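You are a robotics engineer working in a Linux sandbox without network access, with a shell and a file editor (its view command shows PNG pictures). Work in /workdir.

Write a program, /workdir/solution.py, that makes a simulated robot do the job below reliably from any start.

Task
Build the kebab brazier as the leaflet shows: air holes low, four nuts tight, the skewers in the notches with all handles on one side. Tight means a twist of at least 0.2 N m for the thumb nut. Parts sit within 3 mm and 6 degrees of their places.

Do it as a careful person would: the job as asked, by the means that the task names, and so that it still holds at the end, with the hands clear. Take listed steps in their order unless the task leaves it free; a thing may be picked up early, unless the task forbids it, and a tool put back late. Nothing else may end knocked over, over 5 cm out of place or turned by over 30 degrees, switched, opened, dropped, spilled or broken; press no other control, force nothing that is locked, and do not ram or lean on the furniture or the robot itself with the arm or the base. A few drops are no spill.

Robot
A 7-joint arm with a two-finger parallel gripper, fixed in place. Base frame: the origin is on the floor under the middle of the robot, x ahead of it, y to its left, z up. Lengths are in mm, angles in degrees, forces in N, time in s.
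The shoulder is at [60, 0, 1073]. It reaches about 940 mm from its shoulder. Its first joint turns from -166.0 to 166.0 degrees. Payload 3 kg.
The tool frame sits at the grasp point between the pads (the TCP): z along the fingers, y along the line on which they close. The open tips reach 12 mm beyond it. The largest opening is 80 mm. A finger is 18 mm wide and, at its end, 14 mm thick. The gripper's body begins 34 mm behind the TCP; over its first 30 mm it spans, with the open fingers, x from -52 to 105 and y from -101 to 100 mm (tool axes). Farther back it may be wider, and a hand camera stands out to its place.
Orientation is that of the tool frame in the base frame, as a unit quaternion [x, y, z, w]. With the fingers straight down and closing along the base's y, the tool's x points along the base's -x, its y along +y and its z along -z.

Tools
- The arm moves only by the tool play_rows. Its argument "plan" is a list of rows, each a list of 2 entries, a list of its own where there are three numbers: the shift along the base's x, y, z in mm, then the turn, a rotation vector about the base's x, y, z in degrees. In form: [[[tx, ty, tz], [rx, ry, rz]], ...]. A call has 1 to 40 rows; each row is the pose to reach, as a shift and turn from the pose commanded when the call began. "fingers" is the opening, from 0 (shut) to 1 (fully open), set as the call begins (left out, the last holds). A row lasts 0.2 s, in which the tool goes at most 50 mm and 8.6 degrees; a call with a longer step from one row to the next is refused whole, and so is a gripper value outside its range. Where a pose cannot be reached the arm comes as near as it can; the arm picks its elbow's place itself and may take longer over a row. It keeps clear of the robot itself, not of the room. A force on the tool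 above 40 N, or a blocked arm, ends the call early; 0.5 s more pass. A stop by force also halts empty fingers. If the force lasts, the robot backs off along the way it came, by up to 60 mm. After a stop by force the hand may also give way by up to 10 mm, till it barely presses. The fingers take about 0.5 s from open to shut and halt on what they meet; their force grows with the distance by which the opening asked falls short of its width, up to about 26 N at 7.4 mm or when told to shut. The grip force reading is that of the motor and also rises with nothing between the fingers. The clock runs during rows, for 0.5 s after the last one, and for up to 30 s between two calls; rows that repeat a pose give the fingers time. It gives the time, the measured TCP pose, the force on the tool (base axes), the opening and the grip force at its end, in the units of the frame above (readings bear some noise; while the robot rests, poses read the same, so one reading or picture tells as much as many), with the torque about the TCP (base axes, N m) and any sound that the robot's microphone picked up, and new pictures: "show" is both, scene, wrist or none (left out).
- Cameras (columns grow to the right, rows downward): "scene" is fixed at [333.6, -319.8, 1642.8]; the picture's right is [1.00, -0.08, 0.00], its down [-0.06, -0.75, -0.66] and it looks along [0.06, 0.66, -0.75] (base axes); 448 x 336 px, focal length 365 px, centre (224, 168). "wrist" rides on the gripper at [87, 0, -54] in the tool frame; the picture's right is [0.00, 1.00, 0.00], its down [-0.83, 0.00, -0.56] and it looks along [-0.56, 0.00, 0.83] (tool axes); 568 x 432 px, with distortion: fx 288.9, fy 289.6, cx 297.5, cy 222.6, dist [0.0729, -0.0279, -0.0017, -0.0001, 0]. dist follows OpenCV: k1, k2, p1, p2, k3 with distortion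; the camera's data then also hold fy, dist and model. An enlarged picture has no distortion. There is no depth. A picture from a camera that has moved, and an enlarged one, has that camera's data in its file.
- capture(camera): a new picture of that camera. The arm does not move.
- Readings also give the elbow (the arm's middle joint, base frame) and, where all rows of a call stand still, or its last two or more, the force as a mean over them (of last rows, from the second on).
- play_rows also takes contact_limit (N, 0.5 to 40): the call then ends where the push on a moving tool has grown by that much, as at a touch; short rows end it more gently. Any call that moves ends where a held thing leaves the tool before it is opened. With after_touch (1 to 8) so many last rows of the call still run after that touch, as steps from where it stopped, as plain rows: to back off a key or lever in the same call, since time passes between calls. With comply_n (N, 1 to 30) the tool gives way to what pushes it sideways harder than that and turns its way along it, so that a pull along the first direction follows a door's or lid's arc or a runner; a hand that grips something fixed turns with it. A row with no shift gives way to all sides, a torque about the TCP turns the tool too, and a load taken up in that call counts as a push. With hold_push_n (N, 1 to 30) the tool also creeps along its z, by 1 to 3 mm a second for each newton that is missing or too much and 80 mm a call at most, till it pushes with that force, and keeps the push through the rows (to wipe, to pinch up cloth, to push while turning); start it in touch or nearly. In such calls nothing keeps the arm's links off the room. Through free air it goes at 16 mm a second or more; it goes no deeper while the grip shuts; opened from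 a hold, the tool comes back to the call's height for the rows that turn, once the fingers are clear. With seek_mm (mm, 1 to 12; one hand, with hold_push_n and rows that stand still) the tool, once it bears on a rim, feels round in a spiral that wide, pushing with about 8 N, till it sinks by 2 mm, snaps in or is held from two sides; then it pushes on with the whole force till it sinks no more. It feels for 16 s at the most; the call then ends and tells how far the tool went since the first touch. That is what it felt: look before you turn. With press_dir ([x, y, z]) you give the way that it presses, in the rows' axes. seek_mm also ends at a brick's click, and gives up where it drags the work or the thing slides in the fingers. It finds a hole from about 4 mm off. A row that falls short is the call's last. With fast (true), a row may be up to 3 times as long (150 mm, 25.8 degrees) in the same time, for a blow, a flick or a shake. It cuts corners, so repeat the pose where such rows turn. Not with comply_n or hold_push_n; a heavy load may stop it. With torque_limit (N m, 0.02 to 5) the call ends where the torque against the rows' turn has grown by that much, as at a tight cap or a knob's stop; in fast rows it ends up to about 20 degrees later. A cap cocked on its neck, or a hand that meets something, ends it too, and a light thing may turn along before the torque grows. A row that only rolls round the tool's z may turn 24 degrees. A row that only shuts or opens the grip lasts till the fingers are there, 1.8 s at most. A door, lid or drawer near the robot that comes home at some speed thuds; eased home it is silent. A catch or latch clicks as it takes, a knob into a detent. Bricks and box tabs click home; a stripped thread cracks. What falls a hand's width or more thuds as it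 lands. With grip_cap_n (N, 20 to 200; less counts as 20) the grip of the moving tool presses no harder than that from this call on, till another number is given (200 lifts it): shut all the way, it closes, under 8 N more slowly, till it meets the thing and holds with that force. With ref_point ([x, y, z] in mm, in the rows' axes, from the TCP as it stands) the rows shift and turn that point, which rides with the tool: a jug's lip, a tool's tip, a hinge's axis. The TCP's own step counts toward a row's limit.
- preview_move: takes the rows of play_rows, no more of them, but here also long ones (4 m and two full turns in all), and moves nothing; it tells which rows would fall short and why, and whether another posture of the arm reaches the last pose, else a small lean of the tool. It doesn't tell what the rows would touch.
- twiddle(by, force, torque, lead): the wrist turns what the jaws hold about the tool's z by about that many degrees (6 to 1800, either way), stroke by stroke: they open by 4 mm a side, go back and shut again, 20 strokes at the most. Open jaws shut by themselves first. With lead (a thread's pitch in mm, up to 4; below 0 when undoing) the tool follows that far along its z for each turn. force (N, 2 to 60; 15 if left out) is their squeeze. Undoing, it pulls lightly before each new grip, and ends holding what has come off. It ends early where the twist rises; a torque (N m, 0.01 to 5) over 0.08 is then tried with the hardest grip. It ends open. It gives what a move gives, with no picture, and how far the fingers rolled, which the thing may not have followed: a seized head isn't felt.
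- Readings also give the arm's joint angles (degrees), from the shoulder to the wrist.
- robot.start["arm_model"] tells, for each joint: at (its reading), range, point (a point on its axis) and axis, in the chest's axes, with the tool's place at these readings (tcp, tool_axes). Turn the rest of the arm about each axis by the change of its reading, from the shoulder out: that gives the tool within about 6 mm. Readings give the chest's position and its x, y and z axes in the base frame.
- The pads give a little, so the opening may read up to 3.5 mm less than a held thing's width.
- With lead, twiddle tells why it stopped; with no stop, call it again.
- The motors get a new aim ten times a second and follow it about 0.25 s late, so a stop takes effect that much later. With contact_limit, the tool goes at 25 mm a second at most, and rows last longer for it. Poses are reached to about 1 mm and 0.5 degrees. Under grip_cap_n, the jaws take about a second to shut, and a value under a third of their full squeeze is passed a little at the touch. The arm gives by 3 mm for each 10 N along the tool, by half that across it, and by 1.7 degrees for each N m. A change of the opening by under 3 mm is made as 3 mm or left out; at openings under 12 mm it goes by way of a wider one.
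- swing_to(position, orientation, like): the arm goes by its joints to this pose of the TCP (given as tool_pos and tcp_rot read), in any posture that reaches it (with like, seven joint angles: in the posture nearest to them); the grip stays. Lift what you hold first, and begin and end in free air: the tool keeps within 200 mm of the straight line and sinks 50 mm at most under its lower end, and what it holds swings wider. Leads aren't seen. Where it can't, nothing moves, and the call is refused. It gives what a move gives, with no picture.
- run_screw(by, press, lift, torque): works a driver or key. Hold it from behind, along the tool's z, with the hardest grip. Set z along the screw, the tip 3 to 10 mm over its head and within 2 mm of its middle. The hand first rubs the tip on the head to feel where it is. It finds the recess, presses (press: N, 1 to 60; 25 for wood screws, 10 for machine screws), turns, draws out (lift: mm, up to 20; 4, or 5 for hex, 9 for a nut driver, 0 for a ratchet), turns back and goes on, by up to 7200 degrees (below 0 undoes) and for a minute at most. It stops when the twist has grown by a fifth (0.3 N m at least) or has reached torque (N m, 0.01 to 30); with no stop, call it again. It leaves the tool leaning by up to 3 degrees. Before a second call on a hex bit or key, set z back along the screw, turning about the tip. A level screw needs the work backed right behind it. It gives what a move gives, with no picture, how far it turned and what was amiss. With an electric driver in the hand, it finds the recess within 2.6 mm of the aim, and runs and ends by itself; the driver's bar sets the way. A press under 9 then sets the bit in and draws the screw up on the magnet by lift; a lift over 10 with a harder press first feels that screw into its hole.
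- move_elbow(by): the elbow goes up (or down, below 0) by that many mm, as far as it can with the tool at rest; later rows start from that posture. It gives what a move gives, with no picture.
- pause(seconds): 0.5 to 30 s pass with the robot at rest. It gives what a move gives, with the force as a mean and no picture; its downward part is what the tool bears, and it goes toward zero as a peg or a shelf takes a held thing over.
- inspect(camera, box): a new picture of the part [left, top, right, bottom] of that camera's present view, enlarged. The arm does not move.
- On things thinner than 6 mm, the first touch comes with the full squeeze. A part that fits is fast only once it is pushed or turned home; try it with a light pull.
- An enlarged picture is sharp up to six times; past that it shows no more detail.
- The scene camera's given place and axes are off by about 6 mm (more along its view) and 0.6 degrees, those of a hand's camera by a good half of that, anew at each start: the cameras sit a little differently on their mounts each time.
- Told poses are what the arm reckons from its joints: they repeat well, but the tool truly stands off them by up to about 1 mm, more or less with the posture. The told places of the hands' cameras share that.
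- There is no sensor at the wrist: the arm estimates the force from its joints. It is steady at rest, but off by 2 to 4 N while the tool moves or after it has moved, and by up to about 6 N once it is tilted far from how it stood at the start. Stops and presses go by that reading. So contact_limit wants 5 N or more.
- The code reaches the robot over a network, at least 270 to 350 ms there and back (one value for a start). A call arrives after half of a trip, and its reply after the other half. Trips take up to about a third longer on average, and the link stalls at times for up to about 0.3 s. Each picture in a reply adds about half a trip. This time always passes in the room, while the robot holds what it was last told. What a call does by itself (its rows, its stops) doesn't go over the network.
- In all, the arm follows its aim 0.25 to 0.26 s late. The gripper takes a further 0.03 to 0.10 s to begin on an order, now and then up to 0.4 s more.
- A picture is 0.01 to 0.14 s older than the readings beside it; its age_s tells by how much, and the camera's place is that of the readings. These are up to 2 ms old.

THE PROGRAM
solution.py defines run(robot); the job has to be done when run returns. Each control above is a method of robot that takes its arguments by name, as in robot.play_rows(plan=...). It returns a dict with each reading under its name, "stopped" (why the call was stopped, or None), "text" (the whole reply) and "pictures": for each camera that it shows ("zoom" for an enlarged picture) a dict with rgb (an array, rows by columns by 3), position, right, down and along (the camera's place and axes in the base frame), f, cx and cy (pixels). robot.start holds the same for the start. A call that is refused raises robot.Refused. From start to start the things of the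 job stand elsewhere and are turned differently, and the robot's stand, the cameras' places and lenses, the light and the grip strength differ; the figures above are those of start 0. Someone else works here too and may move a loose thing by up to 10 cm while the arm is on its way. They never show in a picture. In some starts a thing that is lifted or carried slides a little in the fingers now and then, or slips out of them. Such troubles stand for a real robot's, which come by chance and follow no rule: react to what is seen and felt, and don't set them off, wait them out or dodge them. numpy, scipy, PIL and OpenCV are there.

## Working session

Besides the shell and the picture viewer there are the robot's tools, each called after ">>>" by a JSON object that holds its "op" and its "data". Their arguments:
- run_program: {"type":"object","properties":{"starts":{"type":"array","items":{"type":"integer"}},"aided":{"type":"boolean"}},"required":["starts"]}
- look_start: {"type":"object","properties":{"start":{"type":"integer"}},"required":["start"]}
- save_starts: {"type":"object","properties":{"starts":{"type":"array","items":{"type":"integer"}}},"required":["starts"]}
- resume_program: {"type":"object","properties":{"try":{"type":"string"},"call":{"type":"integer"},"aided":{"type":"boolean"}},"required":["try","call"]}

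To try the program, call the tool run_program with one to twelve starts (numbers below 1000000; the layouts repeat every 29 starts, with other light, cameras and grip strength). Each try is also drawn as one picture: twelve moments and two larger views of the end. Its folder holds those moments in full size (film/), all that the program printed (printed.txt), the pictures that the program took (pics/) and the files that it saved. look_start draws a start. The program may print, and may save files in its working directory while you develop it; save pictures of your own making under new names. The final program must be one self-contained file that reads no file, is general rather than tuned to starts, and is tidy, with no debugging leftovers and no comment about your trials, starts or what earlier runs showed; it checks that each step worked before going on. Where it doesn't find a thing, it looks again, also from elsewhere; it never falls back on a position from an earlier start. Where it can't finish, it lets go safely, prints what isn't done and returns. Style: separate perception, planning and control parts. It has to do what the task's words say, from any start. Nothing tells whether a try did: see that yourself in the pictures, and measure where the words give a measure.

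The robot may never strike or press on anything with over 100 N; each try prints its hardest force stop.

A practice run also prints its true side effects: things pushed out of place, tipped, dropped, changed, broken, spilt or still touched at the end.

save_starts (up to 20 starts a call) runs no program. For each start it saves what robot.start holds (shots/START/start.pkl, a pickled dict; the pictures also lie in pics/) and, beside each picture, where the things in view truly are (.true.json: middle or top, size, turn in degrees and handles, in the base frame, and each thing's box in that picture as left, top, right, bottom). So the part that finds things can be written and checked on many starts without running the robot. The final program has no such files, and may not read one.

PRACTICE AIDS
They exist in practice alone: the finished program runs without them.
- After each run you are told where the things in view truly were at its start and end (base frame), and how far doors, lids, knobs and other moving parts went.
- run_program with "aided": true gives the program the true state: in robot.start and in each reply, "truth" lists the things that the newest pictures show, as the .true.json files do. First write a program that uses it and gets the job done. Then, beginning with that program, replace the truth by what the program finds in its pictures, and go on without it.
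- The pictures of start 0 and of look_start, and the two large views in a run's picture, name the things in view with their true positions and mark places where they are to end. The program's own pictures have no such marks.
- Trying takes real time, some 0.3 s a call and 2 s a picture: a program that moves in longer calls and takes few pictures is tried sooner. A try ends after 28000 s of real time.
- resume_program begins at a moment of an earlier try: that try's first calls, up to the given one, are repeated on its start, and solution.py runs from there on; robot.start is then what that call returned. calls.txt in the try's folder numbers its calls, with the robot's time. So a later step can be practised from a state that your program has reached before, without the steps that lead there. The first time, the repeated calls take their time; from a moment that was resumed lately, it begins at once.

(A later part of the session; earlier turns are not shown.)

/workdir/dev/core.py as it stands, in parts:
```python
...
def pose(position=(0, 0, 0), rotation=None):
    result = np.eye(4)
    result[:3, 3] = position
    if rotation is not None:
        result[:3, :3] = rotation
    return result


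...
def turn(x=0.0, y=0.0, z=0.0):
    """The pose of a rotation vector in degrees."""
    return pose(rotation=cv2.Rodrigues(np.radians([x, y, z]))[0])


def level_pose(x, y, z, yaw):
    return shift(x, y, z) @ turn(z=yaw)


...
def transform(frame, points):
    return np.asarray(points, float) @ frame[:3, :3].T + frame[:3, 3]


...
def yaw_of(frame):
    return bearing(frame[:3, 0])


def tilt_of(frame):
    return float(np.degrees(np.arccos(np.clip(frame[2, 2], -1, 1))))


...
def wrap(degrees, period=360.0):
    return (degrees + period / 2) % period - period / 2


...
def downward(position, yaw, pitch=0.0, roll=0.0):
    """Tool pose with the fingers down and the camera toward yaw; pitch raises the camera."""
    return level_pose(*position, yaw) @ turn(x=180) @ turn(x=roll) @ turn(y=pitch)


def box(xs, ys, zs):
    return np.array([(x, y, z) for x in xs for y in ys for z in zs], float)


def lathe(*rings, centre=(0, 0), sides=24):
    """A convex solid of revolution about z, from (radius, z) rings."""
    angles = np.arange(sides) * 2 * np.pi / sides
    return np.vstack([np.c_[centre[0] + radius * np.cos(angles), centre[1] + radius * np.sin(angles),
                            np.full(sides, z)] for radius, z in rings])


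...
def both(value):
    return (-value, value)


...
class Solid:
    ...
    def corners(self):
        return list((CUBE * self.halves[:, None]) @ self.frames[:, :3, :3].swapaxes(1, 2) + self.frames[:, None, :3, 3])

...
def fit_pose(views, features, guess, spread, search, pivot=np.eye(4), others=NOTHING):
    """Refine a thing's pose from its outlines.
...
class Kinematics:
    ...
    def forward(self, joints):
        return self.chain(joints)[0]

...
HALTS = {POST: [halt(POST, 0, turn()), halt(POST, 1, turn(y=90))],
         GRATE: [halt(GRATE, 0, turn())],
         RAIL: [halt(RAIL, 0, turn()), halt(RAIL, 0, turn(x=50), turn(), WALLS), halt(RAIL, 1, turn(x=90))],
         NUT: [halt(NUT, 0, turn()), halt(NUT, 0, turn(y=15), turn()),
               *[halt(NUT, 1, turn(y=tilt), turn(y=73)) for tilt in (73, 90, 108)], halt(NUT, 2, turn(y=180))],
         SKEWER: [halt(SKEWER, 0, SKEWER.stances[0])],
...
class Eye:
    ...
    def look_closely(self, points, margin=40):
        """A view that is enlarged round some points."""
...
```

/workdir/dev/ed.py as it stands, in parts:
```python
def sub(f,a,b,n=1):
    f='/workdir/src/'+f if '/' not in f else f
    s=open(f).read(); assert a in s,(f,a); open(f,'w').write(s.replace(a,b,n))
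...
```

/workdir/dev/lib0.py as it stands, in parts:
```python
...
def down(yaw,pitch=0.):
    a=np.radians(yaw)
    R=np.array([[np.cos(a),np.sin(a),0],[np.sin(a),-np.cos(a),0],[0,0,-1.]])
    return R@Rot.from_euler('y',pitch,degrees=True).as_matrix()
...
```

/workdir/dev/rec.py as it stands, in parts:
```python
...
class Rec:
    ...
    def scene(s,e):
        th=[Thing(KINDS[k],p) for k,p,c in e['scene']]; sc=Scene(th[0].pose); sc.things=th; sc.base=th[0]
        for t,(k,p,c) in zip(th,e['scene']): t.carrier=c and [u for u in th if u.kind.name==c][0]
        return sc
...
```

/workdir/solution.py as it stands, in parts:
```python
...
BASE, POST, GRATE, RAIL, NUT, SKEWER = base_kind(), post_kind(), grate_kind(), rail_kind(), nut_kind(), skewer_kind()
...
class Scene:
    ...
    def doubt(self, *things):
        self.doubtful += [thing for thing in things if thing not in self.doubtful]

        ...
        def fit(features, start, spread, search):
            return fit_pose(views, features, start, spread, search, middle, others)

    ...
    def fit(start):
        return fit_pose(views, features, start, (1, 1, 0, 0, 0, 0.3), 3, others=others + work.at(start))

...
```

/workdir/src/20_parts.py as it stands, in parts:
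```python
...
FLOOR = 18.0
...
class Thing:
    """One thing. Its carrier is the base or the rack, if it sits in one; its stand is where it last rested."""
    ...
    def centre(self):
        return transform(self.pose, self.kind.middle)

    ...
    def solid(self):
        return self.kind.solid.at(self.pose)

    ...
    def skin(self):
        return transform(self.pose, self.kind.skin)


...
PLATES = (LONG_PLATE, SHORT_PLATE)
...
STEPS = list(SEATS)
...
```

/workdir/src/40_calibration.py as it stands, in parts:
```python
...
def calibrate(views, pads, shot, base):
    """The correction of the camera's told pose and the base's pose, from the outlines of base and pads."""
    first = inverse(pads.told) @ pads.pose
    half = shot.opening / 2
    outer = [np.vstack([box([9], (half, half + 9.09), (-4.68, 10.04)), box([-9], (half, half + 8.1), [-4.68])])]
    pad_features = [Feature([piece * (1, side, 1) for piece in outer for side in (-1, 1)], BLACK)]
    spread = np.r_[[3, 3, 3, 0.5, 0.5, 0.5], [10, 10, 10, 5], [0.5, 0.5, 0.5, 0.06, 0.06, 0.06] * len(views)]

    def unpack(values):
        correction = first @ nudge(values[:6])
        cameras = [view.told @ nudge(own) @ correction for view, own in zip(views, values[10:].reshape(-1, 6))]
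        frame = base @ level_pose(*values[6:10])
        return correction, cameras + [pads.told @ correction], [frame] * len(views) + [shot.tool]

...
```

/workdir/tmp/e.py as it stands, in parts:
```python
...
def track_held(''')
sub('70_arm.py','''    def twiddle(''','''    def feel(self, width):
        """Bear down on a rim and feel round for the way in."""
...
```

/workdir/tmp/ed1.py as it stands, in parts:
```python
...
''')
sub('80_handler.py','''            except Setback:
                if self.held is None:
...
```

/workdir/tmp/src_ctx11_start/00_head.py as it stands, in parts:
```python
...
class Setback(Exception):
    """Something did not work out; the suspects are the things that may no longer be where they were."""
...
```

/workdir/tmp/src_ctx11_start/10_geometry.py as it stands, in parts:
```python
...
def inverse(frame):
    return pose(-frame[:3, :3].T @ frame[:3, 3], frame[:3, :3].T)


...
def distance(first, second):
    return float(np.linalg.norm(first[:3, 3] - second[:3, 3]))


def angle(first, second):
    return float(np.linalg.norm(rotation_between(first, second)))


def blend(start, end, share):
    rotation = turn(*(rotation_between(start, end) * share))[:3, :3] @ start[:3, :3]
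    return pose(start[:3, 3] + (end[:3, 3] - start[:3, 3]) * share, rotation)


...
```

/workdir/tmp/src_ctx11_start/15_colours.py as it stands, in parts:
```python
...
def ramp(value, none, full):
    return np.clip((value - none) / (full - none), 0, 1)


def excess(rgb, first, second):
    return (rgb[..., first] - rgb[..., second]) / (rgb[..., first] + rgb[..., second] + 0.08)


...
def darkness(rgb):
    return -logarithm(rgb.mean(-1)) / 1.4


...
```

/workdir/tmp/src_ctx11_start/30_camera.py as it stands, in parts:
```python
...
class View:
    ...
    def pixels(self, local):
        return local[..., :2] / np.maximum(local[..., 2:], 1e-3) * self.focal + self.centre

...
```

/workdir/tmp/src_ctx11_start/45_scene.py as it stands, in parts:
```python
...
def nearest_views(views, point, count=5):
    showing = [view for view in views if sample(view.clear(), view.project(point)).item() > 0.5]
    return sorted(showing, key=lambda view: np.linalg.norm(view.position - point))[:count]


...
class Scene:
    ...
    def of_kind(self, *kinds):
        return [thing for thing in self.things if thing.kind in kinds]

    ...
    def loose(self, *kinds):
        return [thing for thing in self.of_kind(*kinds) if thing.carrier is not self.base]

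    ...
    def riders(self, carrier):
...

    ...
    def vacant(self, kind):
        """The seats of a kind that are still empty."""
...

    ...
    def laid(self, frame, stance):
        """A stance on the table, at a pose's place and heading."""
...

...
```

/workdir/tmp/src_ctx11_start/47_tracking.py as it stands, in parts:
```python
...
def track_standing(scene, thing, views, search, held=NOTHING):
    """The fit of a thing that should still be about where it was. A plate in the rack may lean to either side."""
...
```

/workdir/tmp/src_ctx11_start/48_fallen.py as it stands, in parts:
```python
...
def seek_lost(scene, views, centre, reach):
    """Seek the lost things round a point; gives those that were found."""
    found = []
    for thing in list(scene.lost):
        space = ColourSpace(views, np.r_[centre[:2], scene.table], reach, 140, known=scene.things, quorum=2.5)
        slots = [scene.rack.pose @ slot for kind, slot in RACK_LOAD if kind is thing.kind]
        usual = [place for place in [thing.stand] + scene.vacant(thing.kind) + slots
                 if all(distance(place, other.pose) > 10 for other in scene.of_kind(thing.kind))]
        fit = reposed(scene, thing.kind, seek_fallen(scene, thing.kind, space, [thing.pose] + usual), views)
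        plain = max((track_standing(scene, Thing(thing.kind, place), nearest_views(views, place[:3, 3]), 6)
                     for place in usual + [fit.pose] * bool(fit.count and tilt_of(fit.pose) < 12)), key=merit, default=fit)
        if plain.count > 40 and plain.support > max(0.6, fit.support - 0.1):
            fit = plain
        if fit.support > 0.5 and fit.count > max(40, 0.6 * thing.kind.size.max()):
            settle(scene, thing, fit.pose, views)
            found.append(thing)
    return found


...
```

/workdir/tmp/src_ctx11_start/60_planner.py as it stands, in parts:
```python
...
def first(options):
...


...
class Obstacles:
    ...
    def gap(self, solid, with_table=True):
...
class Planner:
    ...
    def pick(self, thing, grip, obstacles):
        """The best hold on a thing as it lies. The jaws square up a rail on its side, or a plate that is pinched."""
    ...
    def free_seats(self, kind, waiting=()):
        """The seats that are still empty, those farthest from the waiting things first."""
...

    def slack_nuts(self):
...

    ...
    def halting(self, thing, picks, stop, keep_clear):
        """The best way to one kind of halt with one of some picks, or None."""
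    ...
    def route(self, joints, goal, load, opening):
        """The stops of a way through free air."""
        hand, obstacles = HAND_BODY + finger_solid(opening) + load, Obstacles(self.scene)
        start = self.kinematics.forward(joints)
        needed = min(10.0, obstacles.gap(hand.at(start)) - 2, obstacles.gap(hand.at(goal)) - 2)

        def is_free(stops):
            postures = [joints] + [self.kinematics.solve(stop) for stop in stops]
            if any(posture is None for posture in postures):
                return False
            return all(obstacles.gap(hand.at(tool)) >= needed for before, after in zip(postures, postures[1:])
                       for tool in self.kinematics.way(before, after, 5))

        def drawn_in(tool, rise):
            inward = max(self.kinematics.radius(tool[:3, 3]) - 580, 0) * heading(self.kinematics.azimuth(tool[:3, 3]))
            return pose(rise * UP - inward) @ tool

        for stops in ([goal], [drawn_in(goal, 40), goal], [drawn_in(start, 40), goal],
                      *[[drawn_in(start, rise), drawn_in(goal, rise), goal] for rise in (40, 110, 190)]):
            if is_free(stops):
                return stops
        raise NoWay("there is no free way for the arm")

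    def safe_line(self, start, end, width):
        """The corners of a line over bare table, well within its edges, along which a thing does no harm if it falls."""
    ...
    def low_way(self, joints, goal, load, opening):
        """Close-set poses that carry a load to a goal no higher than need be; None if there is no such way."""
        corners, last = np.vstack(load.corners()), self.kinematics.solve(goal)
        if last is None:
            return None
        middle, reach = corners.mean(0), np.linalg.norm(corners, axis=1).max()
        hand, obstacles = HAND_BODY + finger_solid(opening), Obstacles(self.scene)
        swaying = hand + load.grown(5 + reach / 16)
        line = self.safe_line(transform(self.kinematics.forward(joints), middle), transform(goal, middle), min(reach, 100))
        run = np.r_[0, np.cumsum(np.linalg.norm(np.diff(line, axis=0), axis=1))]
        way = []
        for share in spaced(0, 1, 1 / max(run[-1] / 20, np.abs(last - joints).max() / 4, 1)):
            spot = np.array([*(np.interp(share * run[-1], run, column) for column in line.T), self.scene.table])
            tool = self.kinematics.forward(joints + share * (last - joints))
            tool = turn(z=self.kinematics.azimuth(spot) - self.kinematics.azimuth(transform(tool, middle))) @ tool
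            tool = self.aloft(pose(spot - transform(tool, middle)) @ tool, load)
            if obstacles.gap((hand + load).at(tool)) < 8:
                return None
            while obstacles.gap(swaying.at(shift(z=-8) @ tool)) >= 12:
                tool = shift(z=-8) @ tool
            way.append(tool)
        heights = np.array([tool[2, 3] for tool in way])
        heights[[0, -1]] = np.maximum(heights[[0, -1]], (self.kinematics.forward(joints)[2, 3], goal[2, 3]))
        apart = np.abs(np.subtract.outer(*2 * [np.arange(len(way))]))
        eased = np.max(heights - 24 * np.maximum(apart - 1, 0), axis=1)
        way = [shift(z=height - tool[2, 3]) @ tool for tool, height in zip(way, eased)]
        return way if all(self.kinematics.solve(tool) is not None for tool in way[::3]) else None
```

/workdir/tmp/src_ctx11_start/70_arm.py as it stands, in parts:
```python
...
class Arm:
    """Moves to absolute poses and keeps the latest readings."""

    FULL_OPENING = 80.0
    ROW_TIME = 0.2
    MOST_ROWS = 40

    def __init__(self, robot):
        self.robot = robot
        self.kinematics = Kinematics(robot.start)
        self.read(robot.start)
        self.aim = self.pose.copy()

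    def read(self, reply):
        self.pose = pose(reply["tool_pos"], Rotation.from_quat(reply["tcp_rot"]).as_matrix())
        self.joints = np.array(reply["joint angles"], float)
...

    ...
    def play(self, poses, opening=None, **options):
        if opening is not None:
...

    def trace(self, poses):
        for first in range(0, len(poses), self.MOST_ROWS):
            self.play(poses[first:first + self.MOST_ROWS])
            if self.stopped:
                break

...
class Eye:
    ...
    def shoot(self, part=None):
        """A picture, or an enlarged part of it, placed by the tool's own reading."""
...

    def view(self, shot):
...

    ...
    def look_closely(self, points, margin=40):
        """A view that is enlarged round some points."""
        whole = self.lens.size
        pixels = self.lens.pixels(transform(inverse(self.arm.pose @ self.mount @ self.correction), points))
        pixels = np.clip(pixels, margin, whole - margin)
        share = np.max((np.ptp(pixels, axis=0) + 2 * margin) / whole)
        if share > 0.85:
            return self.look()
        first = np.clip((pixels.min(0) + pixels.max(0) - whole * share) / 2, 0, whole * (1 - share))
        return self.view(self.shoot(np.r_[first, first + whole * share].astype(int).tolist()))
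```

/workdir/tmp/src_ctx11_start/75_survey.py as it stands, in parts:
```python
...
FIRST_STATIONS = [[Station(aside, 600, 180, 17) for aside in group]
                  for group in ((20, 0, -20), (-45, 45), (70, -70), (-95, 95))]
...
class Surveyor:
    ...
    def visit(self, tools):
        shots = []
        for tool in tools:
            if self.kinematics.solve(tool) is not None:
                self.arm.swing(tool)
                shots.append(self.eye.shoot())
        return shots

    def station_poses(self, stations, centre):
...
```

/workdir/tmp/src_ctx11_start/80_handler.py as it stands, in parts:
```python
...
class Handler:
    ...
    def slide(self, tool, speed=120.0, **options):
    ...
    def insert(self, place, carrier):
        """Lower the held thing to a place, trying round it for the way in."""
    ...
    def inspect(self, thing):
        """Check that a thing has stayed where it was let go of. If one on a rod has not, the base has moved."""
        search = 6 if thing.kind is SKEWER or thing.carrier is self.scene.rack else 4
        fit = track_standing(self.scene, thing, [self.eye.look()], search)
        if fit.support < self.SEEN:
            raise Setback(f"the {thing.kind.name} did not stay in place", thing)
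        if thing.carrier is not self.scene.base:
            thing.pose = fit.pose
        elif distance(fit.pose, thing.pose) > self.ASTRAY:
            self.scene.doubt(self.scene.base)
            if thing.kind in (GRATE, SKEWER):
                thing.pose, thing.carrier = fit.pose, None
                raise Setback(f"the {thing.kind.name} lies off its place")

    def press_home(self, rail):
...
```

```bash
cd /workdir; python3 - <<'EOF'
import sys; sys.path.insert(0,'dev')
from ed import *
sub('80_handler.py','''            self.scene.doubt(self.scene.base)
            if thing.kind in (GRATE, SKEWER):
                thing.pose, thing.carrier = fit.pose, None
                raise Setback(f"the {thing.kind.name} lies off its place")
''','''            self.scene.doubt(thing if thing.kind in (GRATE, SKEWER) else self.scene.base)
''')
sub('70_arm.py','''        for first in range(0, len(poses), self.MOST_ROWS):
            self.play(poses[first:first + self.MOST_ROWS])
''','''        """Go through some poses, with rows put in between those that lie too far apart."""
        rows = []
        for before, after in zip([self.aim] + poses, poses):
            count = 1 + int(max(distance(before, after) / self.LONGEST_ROW, angle(before, after) / self.WIDEST_ROW))
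            rows += [blend(before, after, (index + 1) / count) for index in range(count)]
        for start in range(0, len(rows), self.MOST_ROWS):
            self.play(rows[start:start + self.MOST_ROWS])
''')
sub('70_arm.py','''    MOST_ROWS = 40
''','''    MOST_ROWS = 40
    LONGEST_ROW, WIDEST_ROW = 48.0, 8.2
''')
sub('70_arm.py','''        first = np.clip((pixels.min(0) + pixels.max(0) - whole * share) / 2, 0, whole * (1 - share))
        return self.view(self.shoot(np.r_[first, first + whole * share].astype(int).tolist()))''','''        corner = np.clip((pixels.min(0) + pixels.max(0) - whole * share) / 2, 0, whole * (1 - share))
        return self.view(self.shoot(np.r_[corner, corner + whole * share].astype(int).tolist()))''')
sub('40_calibration.py','    first = inverse(pads.told) @ pads.pose','    rough = inverse(pads.told) @ pads.pose')
sub('40_calibration.py','correction = first @ nudge','correction = rough @ nudge')
EOF
python3 dev/build.py; python3 - <<'EOF'
import ast,re,collections
s=open('/workdir/solution.py').read(); t=ast.parse(s)
names=collections.Counter(re.findall(r'[A-Za-z_]\w*',s))
defs=[n.name for n in ast.walk(t) if isinstance(n,(ast.FunctionDef,ast.ClassDef))]
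defs+=[x.id for n in ast.walk(t) if isinstance(n,ast.Assign) for tt in n.targets for x in ast.walk(tt) if isinstance(x,ast.Name)]
defs+=[x.attr for n in ast.walk(t) if isinstance(n,ast.Assign) for tt in n.targets for x in ast.walk(tt) if isinstance(x,ast.Attribute)]
defs+=[a.name for n in ast.walk(t) if isinstance(n,(ast.Import,ast.ImportFrom)) for a in n.names]
print('unused',sorted({d for d in defs if names[d]<2}))
print('long',collections.Counter(min(len(l)//10*10,130) for l in s.split('\n') if len(l)>=100))
EOF
cat src/00_head.py src/10_geometry.py src/15_colours.py; sed -n 1,95p src/30_camera.py; cat src/50_kinematics.py
```

```text
built 2653 lines
unused ['__add__', 'ix_', 'numpy']
long Counter({100: 119, 110: 103, 120: 37})
"""Builds the kebab brazier of the leaflet. Lengths are in mm, angles in degrees, forces in N."""

from collections import namedtuple
from contextlib import suppress
from copy import copy
from itertools import chain, islice, product

import cv2
import numpy as np
from scipy.ndimage import gaussian_filter1d, minimum_filter1d
from scipy.sparse.csgraph import dijkstra
from scipy.spatial import cKDTree
from scipy.spatial.transform import Rotation


class Setback(Exception):
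    """Something did not work out; the suspects are the things that may no longer be where they were."""

    def __init__(self, reason, *suspects):
        super().__init__(reason)
        self.suspects = suspects


class NoWay(Setback):
    """The arm cannot get to a pose through free air."""
# ----------------------------------------------------------------------------
# Geometry: poses are 4 x 4 matrices, shapes are lists of convex vertex sets
# ----------------------------------------------------------------------------

UP = np.array([0.0, 0.0, 1.0])
CUBE = np.array(list(product((-1.0, 1.0), repeat=3)))


def pose(position=(0, 0, 0), rotation=None):
    result = np.eye(4)
    result[:3, 3] = position
    if rotation is not None:
        result[:3, :3] = rotation
    return result


def shift(x=0.0, y=0.0, z=0.0):
    return pose((x, y, z))


def turn(x=0.0, y=0.0, z=0.0):
    """The pose of a rotation vector in degrees."""
    return pose(rotation=cv2.Rodrigues(np.radians([x, y, z]))[0])


def level_pose(x, y, z, yaw):
    return shift(x, y, z) @ turn(z=yaw)


def nudge(step):
    """The pose of a six-vector: shift in mm, then rotation vector in degrees."""
    return shift(*step[:3]) @ turn(*step[3:6])


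def inverse(frame):
    return pose(-frame[:3, :3].T @ frame[:3, 3], frame[:3, :3].T)


def transform(frame, points):
    return np.asarray(points, float) @ frame[:3, :3].T + frame[:3, 3]


def about(point, frame):
    """A move that is made about a point instead of the origin."""
    return pose(point) @ frame @ pose(np.negative(point))


def rotation_between(start, end):
    """Rotation vector in degrees, base axes, that takes one pose's axes to the other's."""
    return np.degrees(cv2.Rodrigues(end[:3, :3] @ start[:3, :3].T)[0][:, 0])


def distance(first, second):
    return float(np.linalg.norm(first[:3, 3] - second[:3, 3]))


def angle(first, second):
    return float(np.linalg.norm(rotation_between(first, second)))


def blend(start, end, share):
    rotation = turn(*(rotation_between(start, end) * share))[:3, :3] @ start[:3, :3]
    return pose(start[:3, 3] + (end[:3, 3] - start[:3, 3]) * share, rotation)


def bearing(vector):
    return float(np.degrees(np.arctan2(vector[1], vector[0])))


def yaw_of(frame):
    return bearing(frame[:3, 0])


def tilt_of(frame):
    return float(np.degrees(np.arccos(np.clip(frame[2, 2], -1, 1))))


def lean_of(tool):
    """How far the fingers point away from straight down."""
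    return 180 - tilt_of(tool)


def roll_of(frame):
    """How far a pose's y is off the level."""
    return float(np.degrees(np.arcsin(min(abs(frame[2, 1]), 1))))


def heading(degrees):
    return np.array([np.cos(np.radians(degrees)), np.sin(np.radians(degrees)), 0.0])


def wrap(degrees, period=360.0):
    return (degrees + period / 2) % period - period / 2


def unit(vector):
    return vector / (np.linalg.norm(vector, axis=-1, keepdims=True) + 1e-12)


def downward(position, yaw, pitch=0.0, roll=0.0):
    """Tool pose with the fingers down and the camera toward yaw; pitch raises the camera."""
    return level_pose(*position, yaw) @ turn(x=180) @ turn(x=roll) @ turn(y=pitch)


def box(xs, ys, zs):
    return np.array([(x, y, z) for x in xs for y in ys for z in zs], float)


def lathe(*rings, centre=(0, 0), sides=24):
    """A convex solid of revolution about z, from (radius, z) rings."""
    angles = np.arange(sides) * 2 * np.pi / sides
    return np.vstack([np.c_[centre[0] + radius * np.cos(angles), centre[1] + radius * np.sin(angles),
                            np.full(sides, z)] for radius, z in rings])


def placed(frame, shape):
    return [transform(frame, piece) for piece in shape]


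def both(value):
    return (-value, value)


def spaced(low, high, step):
    return np.linspace(low, high, int(np.ceil(abs(high - low) / step - 1e-6)) + 1)


class Solid:
    """A union of boxes, for telling what touches and what hides a point."""

    def __init__(self, frames, halves):
        self.frames = np.reshape(frames, (-1, 4, 4))
        self.halves = np.reshape(halves, (-1, 3))

    @classmethod
    def of(cls, *extents):
        extents = np.array(extents, float)
        return cls([pose(extent.mean(1)) for extent in extents], np.ptp(extents, axis=2) / 2)

    @classmethod
    def union(cls, solids):
        solids = [cls([], []), *solids]
        return cls(np.vstack([solid.frames for solid in solids]), np.vstack([solid.halves for solid in solids]))

    def __add__(self, other):
        return Solid.union([self, other])

    def at(self, frame):
        return Solid(frame @ self.frames, self.halves)

    def grown(self, margin):
        return Solid(self.frames, np.maximum(self.halves + margin, 0))

    def local(self, points):
        return (np.reshape(points, (1, -1, 3)) - self.frames[:, None, :3, 3]) @ self.frames[:, :3, :3]

    def corners(self):
        return list((CUBE * self.halves[:, None]) @ self.frames[:, :3, :3].swapaxes(1, 2) + self.frames[:, None, :3, 3])

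    def skin(self, step):
        """Points all over the surface."""
        points = []
        for frame, half in zip(self.frames, self.halves):
            lines = [spaced(-size, size, step) for size in half]
            for axis in range(3):
                points.append(transform(frame, box(*lines[:axis], both(half[axis]), *lines[axis + 1:])))
        return np.unique(np.round(np.vstack(points), 2), axis=0)

    def gap(self, columns):
        """The least distance to any of the points (3 x n); below 0 if one lies inside."""
        axes = self.frames[:, :3, :3].swapaxes(1, 2)
        beyond = np.abs(axes @ columns - axes @ self.frames[:, :3, 3:]) - self.halves[:, :, None]
        depth = beyond.max(1).min(initial=np.inf)
        return float(depth if depth <= 0 else np.sqrt((np.maximum(beyond, 0) ** 2).sum(1).min(initial=np.inf)))

    def contains(self, points):
        return np.any(np.all(np.abs(self.local(points)) <= self.halves[:, None], axis=2), axis=0)

    def hides(self, eye, points, margin=0.0):
        start = self.local(eye)
        way = self.local(points) - start + 1e-9
        reach = (self.halves[:, None] + margin) / np.abs(way)
        enter, leave = (-start / way - reach).max(2), (-start / way + reach).min(2)
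        return np.any((enter < leave) & (enter < 1) & (leave > 0), axis=0)


NOTHING = Solid.union([])


def lowest(solid):
    return np.vstack(solid.corners())[:, 2].min()
# ----------------------------------------------------------------------------
# Colours, in pictures that are balanced to make the table a neutral 1
# ----------------------------------------------------------------------------

Colour = namedtuple("Colour", "likeness contrast")


def ramp(value, none, full):
    return np.clip((value - none) / (full - none), 0, 1)


def excess(rgb, first, second):
    return (rgb[..., first] - rgb[..., second]) / (rgb[..., first] + rgb[..., second] + 0.08)


def tinted(rgb, lowest, highest, strength):
    """Likeness to a warm colour whose hue (0 red, 90 yellow) lies in a range."""
    reddish, yellowish = excess(rgb, 0, 1), excess(rgb, 1, 2)
    hue = np.degrees(np.arctan2(yellowish, reddish))
    return (ramp(np.hypot(reddish, yellowish), 0.6 * strength, strength)
            * ramp(hue, lowest - 4, lowest + 4) * ramp(hue, highest + 4, highest - 4))


def logarithm(rgb):
    return np.log(np.maximum(rgb, 0) + 0.05)


def darkness(rgb):
    return -logarithm(rgb.mean(-1)) / 1.4


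def gleam(rgb):
    """Likeness to a thin line that is colder and lighter than both its sides."""
    return ramp(cv2.morphologyEx(excess(rgb, 2, 0) - 0.3 * darkness(rgb), cv2.MORPH_TOPHAT, np.ones((9, 9))), 0.03, 0.15)


def dots(rgb):
    """Likeness to a small spot that differs from what lies round it on every side."""
    strokes = [np.ones((1, 15), np.uint8), np.ones((15, 1), np.uint8), np.eye(11, dtype=np.uint8),
               np.eye(11, dtype=np.uint8)[::-1]]
    spots = [np.min([cv2.morphologyEx(image, hat, stroke) for stroke in strokes], axis=0)
             for image in (darkness(rgb), 1.5 * excess(rgb, 0, 2)) for hat in (cv2.MORPH_TOPHAT, cv2.MORPH_BLACKHAT)]
    return ramp(np.max(spots, axis=0), 0.015, 0.07)


def stripes(rgb):
    """Likeness to close bars that are not of wood."""
    ridges = cv2.morphologyEx(darkness(rgb), cv2.MORPH_CLOSE, np.ones((9, 9))) - darkness(rgb)
    ridges = ramp(ridges, 0.03, 0.1) * ramp(excess(rgb, 0, 2), 0.25, 0.15)
    return ramp(cv2.GaussianBlur(ridges, (0, 0), 4), 0.15, 0.35)


def glinting(measure):
    """A measure with the pale highlights in it filled in."""
    disc = cv2.getStructuringElement(cv2.MORPH_ELLIPSE, (15, 15))

    def filled(rgb):
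        plain = measure(rgb).astype(np.float32)
        return plain + ramp(rgb.mean(-1), 0.9, 1.1) * (cv2.morphologyEx(plain, cv2.MORPH_CLOSE, disc) - plain)

    return filled


BLACK = Colour(lambda rgb: ramp(rgb.mean(-1), 0.62, 0.45) * ramp(excess(rgb, 0, 2), 0.15, 0.05), darkness)
IRON = Colour(stripes, lambda rgb: 3 * excess(rgb, 2, 0) + 0.3 * darkness(rgb))
SHEEN = Colour(None, lambda rgb: -2 * darkness(rgb))
INK = Colour(lambda rgb: ramp(rgb.mean(-1), 0.75, 0.5), darkness)
RED = Colour(lambda rgb: np.maximum(tinted(rgb, -40, 28, 0.3), ramp(excess(rgb, 0, 1), 0.27, 0.36)),
             lambda rgb: 2 * excess(rgb, 0, 1))
BROWN = Colour(lambda rgb: tinted(rgb, 33, 60, 0.2), lambda rgb: 2.5 * excess(rgb, 0, 1) + 0.5 * darkness(rgb))
WOOD = Colour(lambda rgb: tinted(rgb, 50, 82, 0.22), lambda rgb: 1.8 * excess(rgb, 0, 2) + 0.3 * darkness(rgb))
BRASS = Colour(glinting(lambda rgb: tinted(rgb, 72, 100, 0.2)),
               glinting(lambda rgb: 0.7 * np.tanh(4 * excess(rgb, 1, 2))))
STEEL = Colour(lambda rgb: ramp(excess(rgb, 2, 0), 0.02, 0.06) * ramp(rgb.mean(-1), 0.3, 0.45),
               lambda rgb: 2.5 * excess(rgb, 2, 0))
GLEAM = Colour(gleam, STEEL.contrast)
HOLE = Colour(dots, None)
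MIRROR = Colour(None, None)
# ----------------------------------------------------------------------------
# Perception: pictures, and the fit of a known shape to its outline in them
# ----------------------------------------------------------------------------

class View:
    """A straightened, balanced picture with its camera's pose and what of the hand is in the way."""

    def __init__(self, picture, correction=np.eye(4), balance=np.ones(3), hand=NOTHING):
        self.focal = np.array([picture["f"], picture.get("fy", picture["f"])], float)
        self.centre = np.array([picture["cx"], picture["cy"]], float) - 0.5
        self.size = np.array(picture["rgb"].shape[1::-1])
        self.matrix = np.r_[np.c_[np.diag(self.focal), self.centre], [UP]]
        columns, rows = cv2.initUndistortRectifyMap(self.matrix, np.array(picture.get("dist", np.zeros(5)), float),
                                                    None, self.matrix, tuple(self.size), cv2.CV_32FC1)
        straight = cv2.remap(picture["rgb"], columns, rows, cv2.INTER_CUBIC, borderMode=cv2.BORDER_REPLICATE)
        self.rgb = straight.astype(np.float32) * np.float32(balance)
        self.valid = (columns > 1) & (columns < self.size[0] - 2) & (rows > 1) & (rows < self.size[1] - 2)
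        left, _, right = np.linalg.svd(np.array([picture["right"], picture["down"], picture["along"]], float).T)
        self.told = pose(picture["position"], left @ right)
        self.pose = self.told @ correction
        self.hand = hand
        self.cues = {}

    @property
    def position(self):
        return self.pose[:3, 3]

    def measured(self, measure):
        return measure(cv2.GaussianBlur(self.rgb, (0, 0), 0.7)).astype(np.float32)

    def cue(self, measure):
        if measure not in self.cues:
            self.cues[measure] = self.measured(measure)
        return self.cues[measure]

    def pixels(self, local):
        return local[..., :2] / np.maximum(local[..., 2:], 1e-3) * self.focal + self.centre

    def project(self, points):
        return self.pixels(transform(inverse(self.pose), points))

    def rays(self, pixels):
        """Directions in the camera's frame, 1 deep."""
        return np.c_[(np.reshape(pixels, (-1, 2)) - self.centre) / self.focal, np.ones(np.size(pixels) // 2)]

    def at_height(self, pixels, height):
        rays = self.rays(pixels) @ self.pose[:3, :3].T
        return self.position + rays * ((height - self.position[2]) / np.minimum(rays[:, 2], -1e-3))[:, None]

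    def pixel_size(self, point):
        return float(np.linalg.norm(point - self.position) / self.focal[0])

    def mask(self, solid):
        """The pixels that a solid covers."""
        image = np.zeros(self.rgb.shape[:2], np.uint8)
        for corners in map(rim, solid.at(inverse(self.pose)).corners()):
            if corners is not None:
                cv2.fillConvexPoly(image, np.round(np.clip(self.pixels(corners), -3e4, 3e4)).astype(np.int32), 1)
        return image

    def clear(self):
        """1 where the picture shows the room, 0 where it shows the hand or nothing."""
        if "clear" not in self.cues:
            blocked = cv2.dilate(self.mask(self.hand), np.ones((5, 5), np.uint8)) > 0
            self.cues["clear"] = (self.valid & ~blocked).astype(np.float32)
        return self.cues["clear"]


def sample(image, pixels):
    """Interpolated values at pixels; 0 outside of the picture."""
    pixels = np.atleast_2d(np.float32(np.clip(pixels, -100, 1e4)))
    if not pixels.size:
        return np.zeros(pixels.shape[:-1] + image.shape[2:])
    values = cv2.remap(image, pixels.reshape(len(pixels), -1, 2), None, cv2.INTER_LINEAR)
    return values.reshape(pixels.shape[:-1] + image.shape[2:])


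def rim(piece, near=8.0):
    """The corners, in order, of the outline of a convex piece that is given in a camera's frame."""
    ahead, behind = piece[piece[:, 2] >= near], piece[piece[:, 2] < near]
    if len(ahead) and len(behind):
        share = (ahead[:, None, 2:] - near) / (ahead[:, None, 2:] - behind[None, :, 2:])
        ahead = np.vstack([ahead, (ahead[:, None] * (1 - share) + behind[None] * share).reshape(-1, 3)])
    if len(ahead) < 3:
        return None
    order = cv2.convexHull((1000 * ahead[:, :2] / ahead[:, 2:]).astype(np.float32), returnPoints=False)[:, 0]
    return ahead[order] if len(order) > 2 else None


def outline(view, shape, frame, others=NOTHING, spacing=4.0):
    """Points of a shape's visible outline (in its own frame), their pixels and outward normals."""
    to_camera = inverse(view.pose) @ frame
    rims = [corners for corners in map(rim, placed(to_camera, shape)) if corners is not None]
    flats = [view.pixels(corners) for corners in rims]
    sides = [np.roll(flat, -1, 0) - flat for flat in flats]
# ----------------------------------------------------------------------------
# Planning: the arm's kinematics
# ----------------------------------------------------------------------------

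class Kinematics:
    """Forward and inverse kinematics, with the elbow kept up unless the wrist needs it aside."""

    STRETCH_MARGIN = 4.0
    JOINT_MARGIN = np.array([10.0, 8.0, 10.0, 6.0, 10.0, 8.0, 8.0])
    SWIVELS = (0, 30, -30, 60, -60)

    def __init__(self, start):
        model = start["arm_model"]
        chest = pose(start["chest position"], np.array(start["chest axes"], float).T)
        self.rest = np.array(model["at"], float)
        self.limits = np.array(model["range"], float)
        self.points = transform(chest, model["point"])
        self.axes = unit(np.array(model["axis"], float) @ chest[:3, :3].T)
        self.tool = chest @ pose(model["tcp"], Rotation.from_matrix(np.array(model["tool_axes"]).T).as_matrix())
        self.shoulder = self.points[1]
        self.span = np.linalg.norm(self.points[3] - self.points[1]) + np.linalg.norm(self.points[5] - self.points[3])
        wrist = transform(inverse(self.tool), self.points[5])
        self.wrist_back, self.wrist_aside = -wrist[2], np.hypot(wrist[0], wrist[1])

    def chain(self, joints):
        """The tool's pose and each joint's point and axis."""
        frame, points, axes = np.eye(4), [], []
        for point, axis, change in zip(self.points, self.axes, joints - self.rest):
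            points.append(frame[:3, :3] @ point + frame[:3, 3])
            axes.append(frame[:3, :3] @ axis)
            link = turn(*(axis * change))
            link[:3, 3] = point - link[:3, :3] @ point
            frame = frame @ link
        return frame @ self.tool, np.array(points), np.array(axes)

    def forward(self, joints):
        return self.chain(joints)[0]

    def way(self, start, end, step):
        """The tool's poses as the joints go evenly from one posture to another, by at most step degrees."""
        return [self.forward(start + share * (end - start))
                for share in spaced(0, 1, step / max(np.abs(end - start).max(), step))]

    def slack(self, tool):
        """How many mm of the arm's length are to spare at a pose."""
        shoulder = transform(inverse(tool), self.shoulder)
        aside = np.hypot(shoulder[0], shoulder[1]) - self.wrist_aside
        return self.span - self.STRETCH_MARGIN - np.hypot(aside, shoulder[2] + self.wrist_back)

    def azimuth(self, point):
        return bearing(point - self.shoulder)

    def radius(self, point):
        return float(np.linalg.norm((point - self.shoulder)[:2]))

    def leeway(self, joints):
        """How many degrees each joint may still turn."""
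        return np.minimum(joints - self.limits[:, 0], self.limits[:, 1] - joints)

    def solve(self, tool):
        """Joint angles for a pose, or None if it is out of reach or too near a joint's end."""
        if self.slack(tool) < 0:
            return None
        azimuth = self.azimuth(transform(tool, (0, 0, -self.wrist_back)))
        plain = np.array([azimuth, 25.0, 0.0, 105.0, 0.0, 55.0, azimuth - bearing(np.cross(UP, tool[:3, 1])) + 180])
        for swivel in self.SWIVELS:
            joints = self.converge(tool, plain, swivel)
            if joints is None or np.all(self.leeway(joints) > self.JOINT_MARGIN):
                return joints
            plain = plain if swivel else joints
        return None

    def converge(self, tool, joints, swivel):
        for _ in range(40):
            frame, points, axes = self.chain(joints)
            error = np.r_[tool[:3, 3] - frame[:3, 3], 5 * rotation_between(frame, tool), swivel - joints[2]]
            if np.linalg.norm(error) < 0.3:
                middle = self.limits[6].mean()
                return np.r_[joints[:6], middle + wrap(joints[6] - middle)]
            jacobian = np.vstack([np.radians(np.cross(axes, frame[:3, 3] - points)).T, 5 * axes.T, np.eye(7)[2]])
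            step = np.linalg.solve(jacobian.T @ jacobian + 0.002 * np.eye(7), jacobian.T @ error)
            joints = joints + step * min(1.0, 25 / np.abs(step).max())
        return None
```

```bash
cd /workdir; awk 'length>120 {print FILENAME":"FNR":"$0}' src/*.py | sed 's/^src\///'
```

```text
15_colours.py:34:    return ramp(cv2.morphologyEx(excess(rgb, 2, 0) - 0.3 * darkness(rgb), cv2.MORPH_TOPHAT, np.ones((9, 9))), 0.03, 0.15)
20_parts.py:76:        (both(130.6), (side * 67.5, side * 71)[::side], (0, 23.5)), ((side * 127, side * 130.6)[::side], both(71), (0, 23.5)))])
20_parts.py:109:    handle += [np.vstack([lathe((4, 12), centre=(24 * side, 0), sides=8), lathe((4, 47), centre=(21 * side, 0), sides=8)])
20_parts.py:119:    teeth = [np.vstack([box((left + 3.5, right - 3.5), both(3), (6, 13)), box((left + 7.5, right - 7.5), both(3), [18])])
45_scene.py:55:    """The things that have been found, those that are lost or need another look, and the ground: the table that they span."""
45_scene.py:164:            resting = [fit(kind.features, self.laid(way @ middle, stance @ middle) @ inverse(middle), (4, 3, 0, 0, 0, 3), 6)
47_tracking.py:29:        fits.append(fit_pose(views, features, thing.pose @ pivot @ step @ inverse(pivot), spread, search / 2, pivot, others))
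47_tracking.py:100:        return max((fit_pose([view], kind.marks, tool @ turn(x=roll) @ inverse(pivot), (2, 0.4, 2, 4, 4, 1), 4, pivot, others)
48_fallen.py:139:                     for place in usual + [fit.pose] * bool(fit.count and tilt_of(fit.pose) < 12)), key=merit, default=fit)
48_fallen.py:180:            fit = track_standing(scene, thing, nearest_views(views, thing.centre), 7 if thing.carrier is scene.rack else 4)
60_planner.py:220:            near = [other for other in self.scene.loose(*STEPS) if other is not thing and other.solid.gap(thing.skin.T) < 110]
60_planner.py:242:        seated = [Thing(thing.kind, seat, self.scene.base) for seat in self.free_seats(thing.kind, [thing])[:len(others)]]
60_planner.py:282:            worth[np.ix_(np.abs(wrap(yaws - yaws[way])) < 50, np.linalg.norm(spots - spots[spot], axis=1) < 50)] = -np.inf
60_planner.py:289:            bearers = [self.scene.base] + [each for each in self.scene.of_kind(*PLATES) if each.carrier is self.scene.base]
60_planner.py:290:            spots = [level_pose(0, y, FLOOR + 60, yaw) for y, yaw in product((0, 12, -12), (0, 180)) if len(bearers) > 4]
60_planner.py:306:        return first(self.halting(thing, picks, stop, keep_clear) for stop in HALTS[thing.kind] if picks and stop.rank < rank)
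60_planner.py:410:        """The corners of a line over bare table, well within its edges, along which a thing does no harm if it falls."""
60_planner.py:432:        line = self.safe_line(transform(self.kinematics.forward(joints), middle), transform(goal, middle), min(reach, 100))
75_survey.py:45:            shots += self.visit(self.station_poses(stations, np.r_[centre[:2], self.kinematics.shoulder[2] - self.HEIGHT]))
80_handler.py:121:        return self.eye.look_closely(transform(self.arm.pose, corners[corners[:, 0] > -15] if kind in PLATES else corners))
80_handler.py:163:        """Start a plate into its posts; tells whether it went. An end that catches only swings it, too lightly to be felt."""
80_handler.py:187:        for attempt, offset in enumerate(np.array(self.OFFSETS if seating else self.SLOT_OFFSETS if carrier else [(0, 0)])):
80_handler.py:248:        """Press on a rail toward each end, since one may hang on the shoulder of its rod; tells whether both are down."""
80_handler.py:299:            self.slide(downward((*plan.pick.tool[:2, 3], max(self.arm.pose[2, 3], lowest_grip)), yaw_of(self.arm.pose)), 40)
90_builder.py:108:        places = [f"{len(self.scene.vacant(kind))} {kind.name}(s) not in place" for kind in STEPS if self.scene.vacant(kind)]
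```

```bash
cd /workdir; python3 - <<'EOF'
import sys; sys.path.insert(0,'dev')
from ed import *
sub('15_colours.py','''    return ramp(cv2.morphologyEx(excess(rgb, 2, 0) - 0.3 * darkness(rgb), cv2.MORPH_TOPHAT, np.ones((9, 9))), 0.03, 0.15)''',
'''    cold_and_light = excess(rgb, 2, 0) - 0.3 * darkness(rgb)
    return ramp(cv2.morphologyEx(cold_and_light, cv2.MORPH_TOPHAT, np.ones((9, 9))), 0.03, 0.15)''')
sub('20_parts.py','''        (both(130.6), (side * 67.5, side * 71)[::side], (0, 23.5)), ((side * 127, side * 130.6)[::side], both(71), (0, 23.5)))])''',
'''        (both(130.6), (side * 67.5, side * 71)[::side], (0, 23.5)),
        ((side * 127, side * 130.6)[::side], both(71), (0, 23.5)))])''')
sub('20_parts.py','''    handle += [np.vstack([lathe((4, 12), centre=(24 * side, 0), sides=8), lathe((4, 47), centre=(21 * side, 0), sides=8)])
''','''    handle += [np.vstack([lathe((4, z), centre=(x * side, 0), sides=8) for x, z in ((24, 12), (21, 47))])
''')
sub('20_parts.py','''    teeth = [np.vstack([box((left + 3.5, right - 3.5), both(3), (6, 13)), box((left + 7.5, right - 7.5), both(3), [18])])
''','''    teeth = [np.vstack([box((left + gap, right - gap), both(3), zs) for gap, zs in ((3.5, (6, 13)), (7.5, [18]))])
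''')
sub('45_scene.py','''    """The things that have been found, those that are lost or need another look, and the ground: the table that they span."""''',
'''    """The things that are found, lost or in need of another look, and the ground: the table that they span."""''')
sub('45_scene.py','''            resting = [fit(kind.features, self.laid(way @ middle, stance @ middle) @ inverse(middle), (4, 3, 0, 0, 0, 3), 6)
                       for way in ways for stance in kind.stances[:2]]
''','''            laid = [self.laid(way @ middle, stance @ middle) for way in ways for stance in kind.stances[:2]]
            resting = [fit(kind.features, each @ inverse(middle), (4, 3, 0, 0, 0, 3), 6) for each in laid]
''')
sub('47_tracking.py','''        fits.append(fit_pose(views, features, thing.pose @ pivot @ step @ inverse(pivot), spread, search / 2, pivot, others))
''','''        start = thing.pose @ pivot @ step @ inverse(pivot)
        fits.append(fit_pose(views, features, start, spread, search / 2, pivot, others))
''')
sub('47_tracking.py','''        return max((fit_pose([view], kind.marks, tool @ turn(x=roll) @ inverse(pivot), (2, 0.4, 2, 4, 4, 1), 4, pivot, others)
                    for roll in (0, 5, -5, 10, -10)), key=merit)
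''','''        starts = [tool @ turn(x=roll) @ inverse(pivot) for roll in (0, 5, -5, 10, -10)]
        return max((fit_pose([view], kind.marks, start, (2, 0.4, 2, 4, 4, 1), 4, pivot, others) for start in starts),
                   key=merit)
''')
sub('48_fallen.py','''        plain = max((track_standing(scene, Thing(thing.kind, place), nearest_views(views, place[:3, 3]), 6)
                     for place in usual + [fit.pose] * bool(fit.count and tilt_of(fit.pose) < 12)), key=merit, default=fit)
''','''        if fit.count and tilt_of(fit.pose) < 12:
            usual.append(fit.pose)
        plain = max((track_standing(scene, Thing(thing.kind, place), nearest_views(views, place[:3, 3]), 6)
                     for place in usual), key=merit, default=fit)
''')
sub('48_fallen.py','''            fit = track_standing(scene, thing, nearest_views(views, thing.centre), 7 if thing.carrier is scene.rack else 4)
''','''            search = 7 if thing.carrier is scene.rack else 4
            fit = track_standing(scene, thing, nearest_views(views, thing.centre), search)
''')
sub('60_planner.py','''            near = [other for other in self.scene.loose(*STEPS) if other is not thing and other.solid.gap(thing.skin.T) < 110]
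''','''            near = [other for other in self.scene.loose(*STEPS)
                    if other is not thing and other.solid.gap(thing.skin.T) < 110]
''')
sub('60_planner.py','''        seated = [Thing(thing.kind, seat, self.scene.base) for seat in self.free_seats(thing.kind, [thing])[:len(others)]]
''','''        seats = self.free_seats(thing.kind, [thing])[:len(others)]
        seated = [Thing(thing.kind, seat, self.scene.base) for seat in seats]
''')
sub('60_planner.py','''            worth[np.ix_(np.abs(wrap(yaws - yaws[way])) < 50, np.linalg.norm(spots - spots[spot], axis=1) < 50)] = -np.inf
''','''            alike, near = np.abs(wrap(yaws - yaws[way])) < 50, np.linalg.norm(spots - spots[spot], axis=1) < 50
            worth[np.ix_(alike, near)] = -np.inf
''')
sub('60_planner.py','''            bearers = [self.scene.base] + [each for each in self.scene.of_kind(*PLATES) if each.carrier is self.scene.base]
            spots = [level_pose(0, y, FLOOR + 60, yaw) for y, yaw in product((0, 12, -12), (0, 180)) if len(bearers) > 4]
''','''            walls = [each for each in self.scene.riders(self.scene.base) if each.kind in PLATES]
            bearers = [self.scene.base] + walls
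            spots = [level_pose(0, y, FLOOR + 60, yaw) for y, yaw in product((0, 12, -12), (0, 180)) if len(walls) == 4]
''')
sub('60_planner.py','''        return first(self.halting(thing, picks, stop, keep_clear) for stop in HALTS[thing.kind] if picks and stop.rank < rank)
''','''        return first(self.halting(thing, picks, stop, keep_clear)
                     for stop in HALTS[thing.kind] if picks and stop.rank < rank)
''')
sub('60_planner.py','''        """The corners of a line over bare table, well within its edges, along which a thing does no harm if it falls."""''',
'''        """The corners of a line that keeps a load over bare table, well within its edges and off the other things."""''')
sub('60_planner.py','''        line = self.safe_line(transform(self.kinematics.forward(joints), middle), transform(goal, middle), min(reach, 100))
''','''        start = self.kinematics.forward(joints)
        line = self.safe_line(transform(start, middle), transform(goal, middle), min(reach, 100))
''')
sub('60_planner.py','(self.kinematics.forward(joints)[2, 3], goal[2, 3]))','(start[2, 3], goal[2, 3]))')
sub('75_survey.py','''        shots = []
        for stations in FIRST_STATIONS:
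            shots += self.visit(self.station_poses(stations, np.r_[centre[:2], self.kinematics.shoulder[2] - self.HEIGHT]))
''','''        shots, under_shoulder = [], np.r_[centre[:2], self.kinematics.shoulder[2] - self.HEIGHT]
        for stations in FIRST_STATIONS:
            shots += self.visit(self.station_poses(stations, under_shoulder))
''')
sub('80_handler.py','''        return self.eye.look_closely(transform(self.arm.pose, corners[corners[:, 0] > -15] if kind in PLATES else corners))
''','''        shown = corners[corners[:, 0] > -15] if kind in PLATES else corners
        return self.eye.look_closely(transform(self.arm.pose, shown))
''')
sub('80_handler.py','''        """Start a plate into its posts; tells whether it went. An end that catches only swings it, too lightly to be felt."""''',
'''        """Start a plate into its posts; tells whether it went. An end that catches swings it without being felt."""''')
sub('80_handler.py','''        for attempt, offset in enumerate(np.array(self.OFFSETS if seating else self.SLOT_OFFSETS if carrier else [(0, 0)])):
''','''        offsets = self.OFFSETS if seating else self.SLOT_OFFSETS if carrier else [(0, 0)]
        for attempt, offset in enumerate(np.array(offsets)):
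''')
sub('80_handler.py','''        """Press on a rail toward each end, since one may hang on the shoulder of its rod; tells whether both are down."""''',
'''        """Press a rail down toward each end, which may hang on its rod's shoulder; tells whether both are down."""''')
sub('80_handler.py','''            self.slide(downward((*plan.pick.tool[:2, 3], max(self.arm.pose[2, 3], lowest_grip)), yaw_of(self.arm.pose)), 40)
''','''            on_axis = (*plan.pick.tool[:2, 3], max(self.arm.pose[2, 3], lowest_grip))
            self.slide(downward(on_axis, yaw_of(self.arm.pose)), 40)
''')
sub('90_builder.py','''        places = [f"{len(self.scene.vacant(kind))} {kind.name}(s) not in place" for kind in STEPS if self.scene.vacant(kind)]
        return places + ["a nut not tight" for _ in self.planner.slack_nuts()]
''','''        counts = {f"{kind.name}(s) not in place": len(self.scene.vacant(kind)) for kind in STEPS}
        counts["nut(s) not tight"] = len(self.planner.slack_nuts())
        return [f"{count} {fault}" for fault, count in counts.items() if count]
''')
EOF
awk 'length>120 {print FILENAME":"FNR":"$0}' src/*.py; python3 dev/build.py dev/tail_log.py; (timeout 550 bash dev/par2.sh tmp/d8.py 042_start95 042_start96 042_start97 042_start98 042_start99 042_start100 041_start92 041_start94 041_start91 041_start93)
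```

```text
built 2763 lines
95 grae 60/76 rail 87/98 rack 61/75 sket 52/60 post 66/74 nutt 60/68 leat 67/74 sker 73/70   skewer [-0.6  2.1  1.8 -0.3]
97 grae 60/77 rail 85/96 rack 61/72 sket 44/63 post 65/73 nutt 57/67 leat 69/85 sker 67/62  
99 grae 63/70 rail 91/88 rack 65/62 sket 46/60 post 65/77 nutt 60/68 leat 64/84 sker 76/78  
92 grae 62/71 rail 76/91 rack 70/63 sket 43/49 post 56/77 nutt 46/65 leat 60/78 sker 71/58   skewer [-2.7  2.1 -0.9 -0.5]
91 grae 68/75 rail 83/96 rack 63/67 sket 57/57 post 65/74 nutt 70/62 leat 69/81 sker 63/73  
96 grae 75/73 rail 92/95 rack 56/75 sket 51/56 post 63/82 nutt 67/66 leat 66/95 sker 78/61  
98 grae 56/71 rail 72/97 rack 44/77 sket 47/63 post 65/75 nutt 78/75 leat 70/90 sker 35/73 (1:24)  
100 grae 72/73 rail 93/89 rack 56/66 sket 48/64 post 65/80 nutt 72/65 leat 69/100 sker 80/79   skewer [-3.6  0.6 18.8 -0.4]
94 grae 72/70 rail 86/96 rack 68/70 sket 47/63 post 64/78 nutt 65/65 leat 71/86 sker 66/71   nut [ 1.  -0.1  0.4 -6.6] nut [ -7.4 -75.4   0.4  -6.6] nut [ 273.9 -281.7    0.4   -6.6]
93 grae 73/75 rail 85/92 rack 59/67 sket 48/55 post 66/74 nutt 63/65 leat 69/97 sker 74/62   skewer [-4.3  1.4 19.4 -0.1]
```

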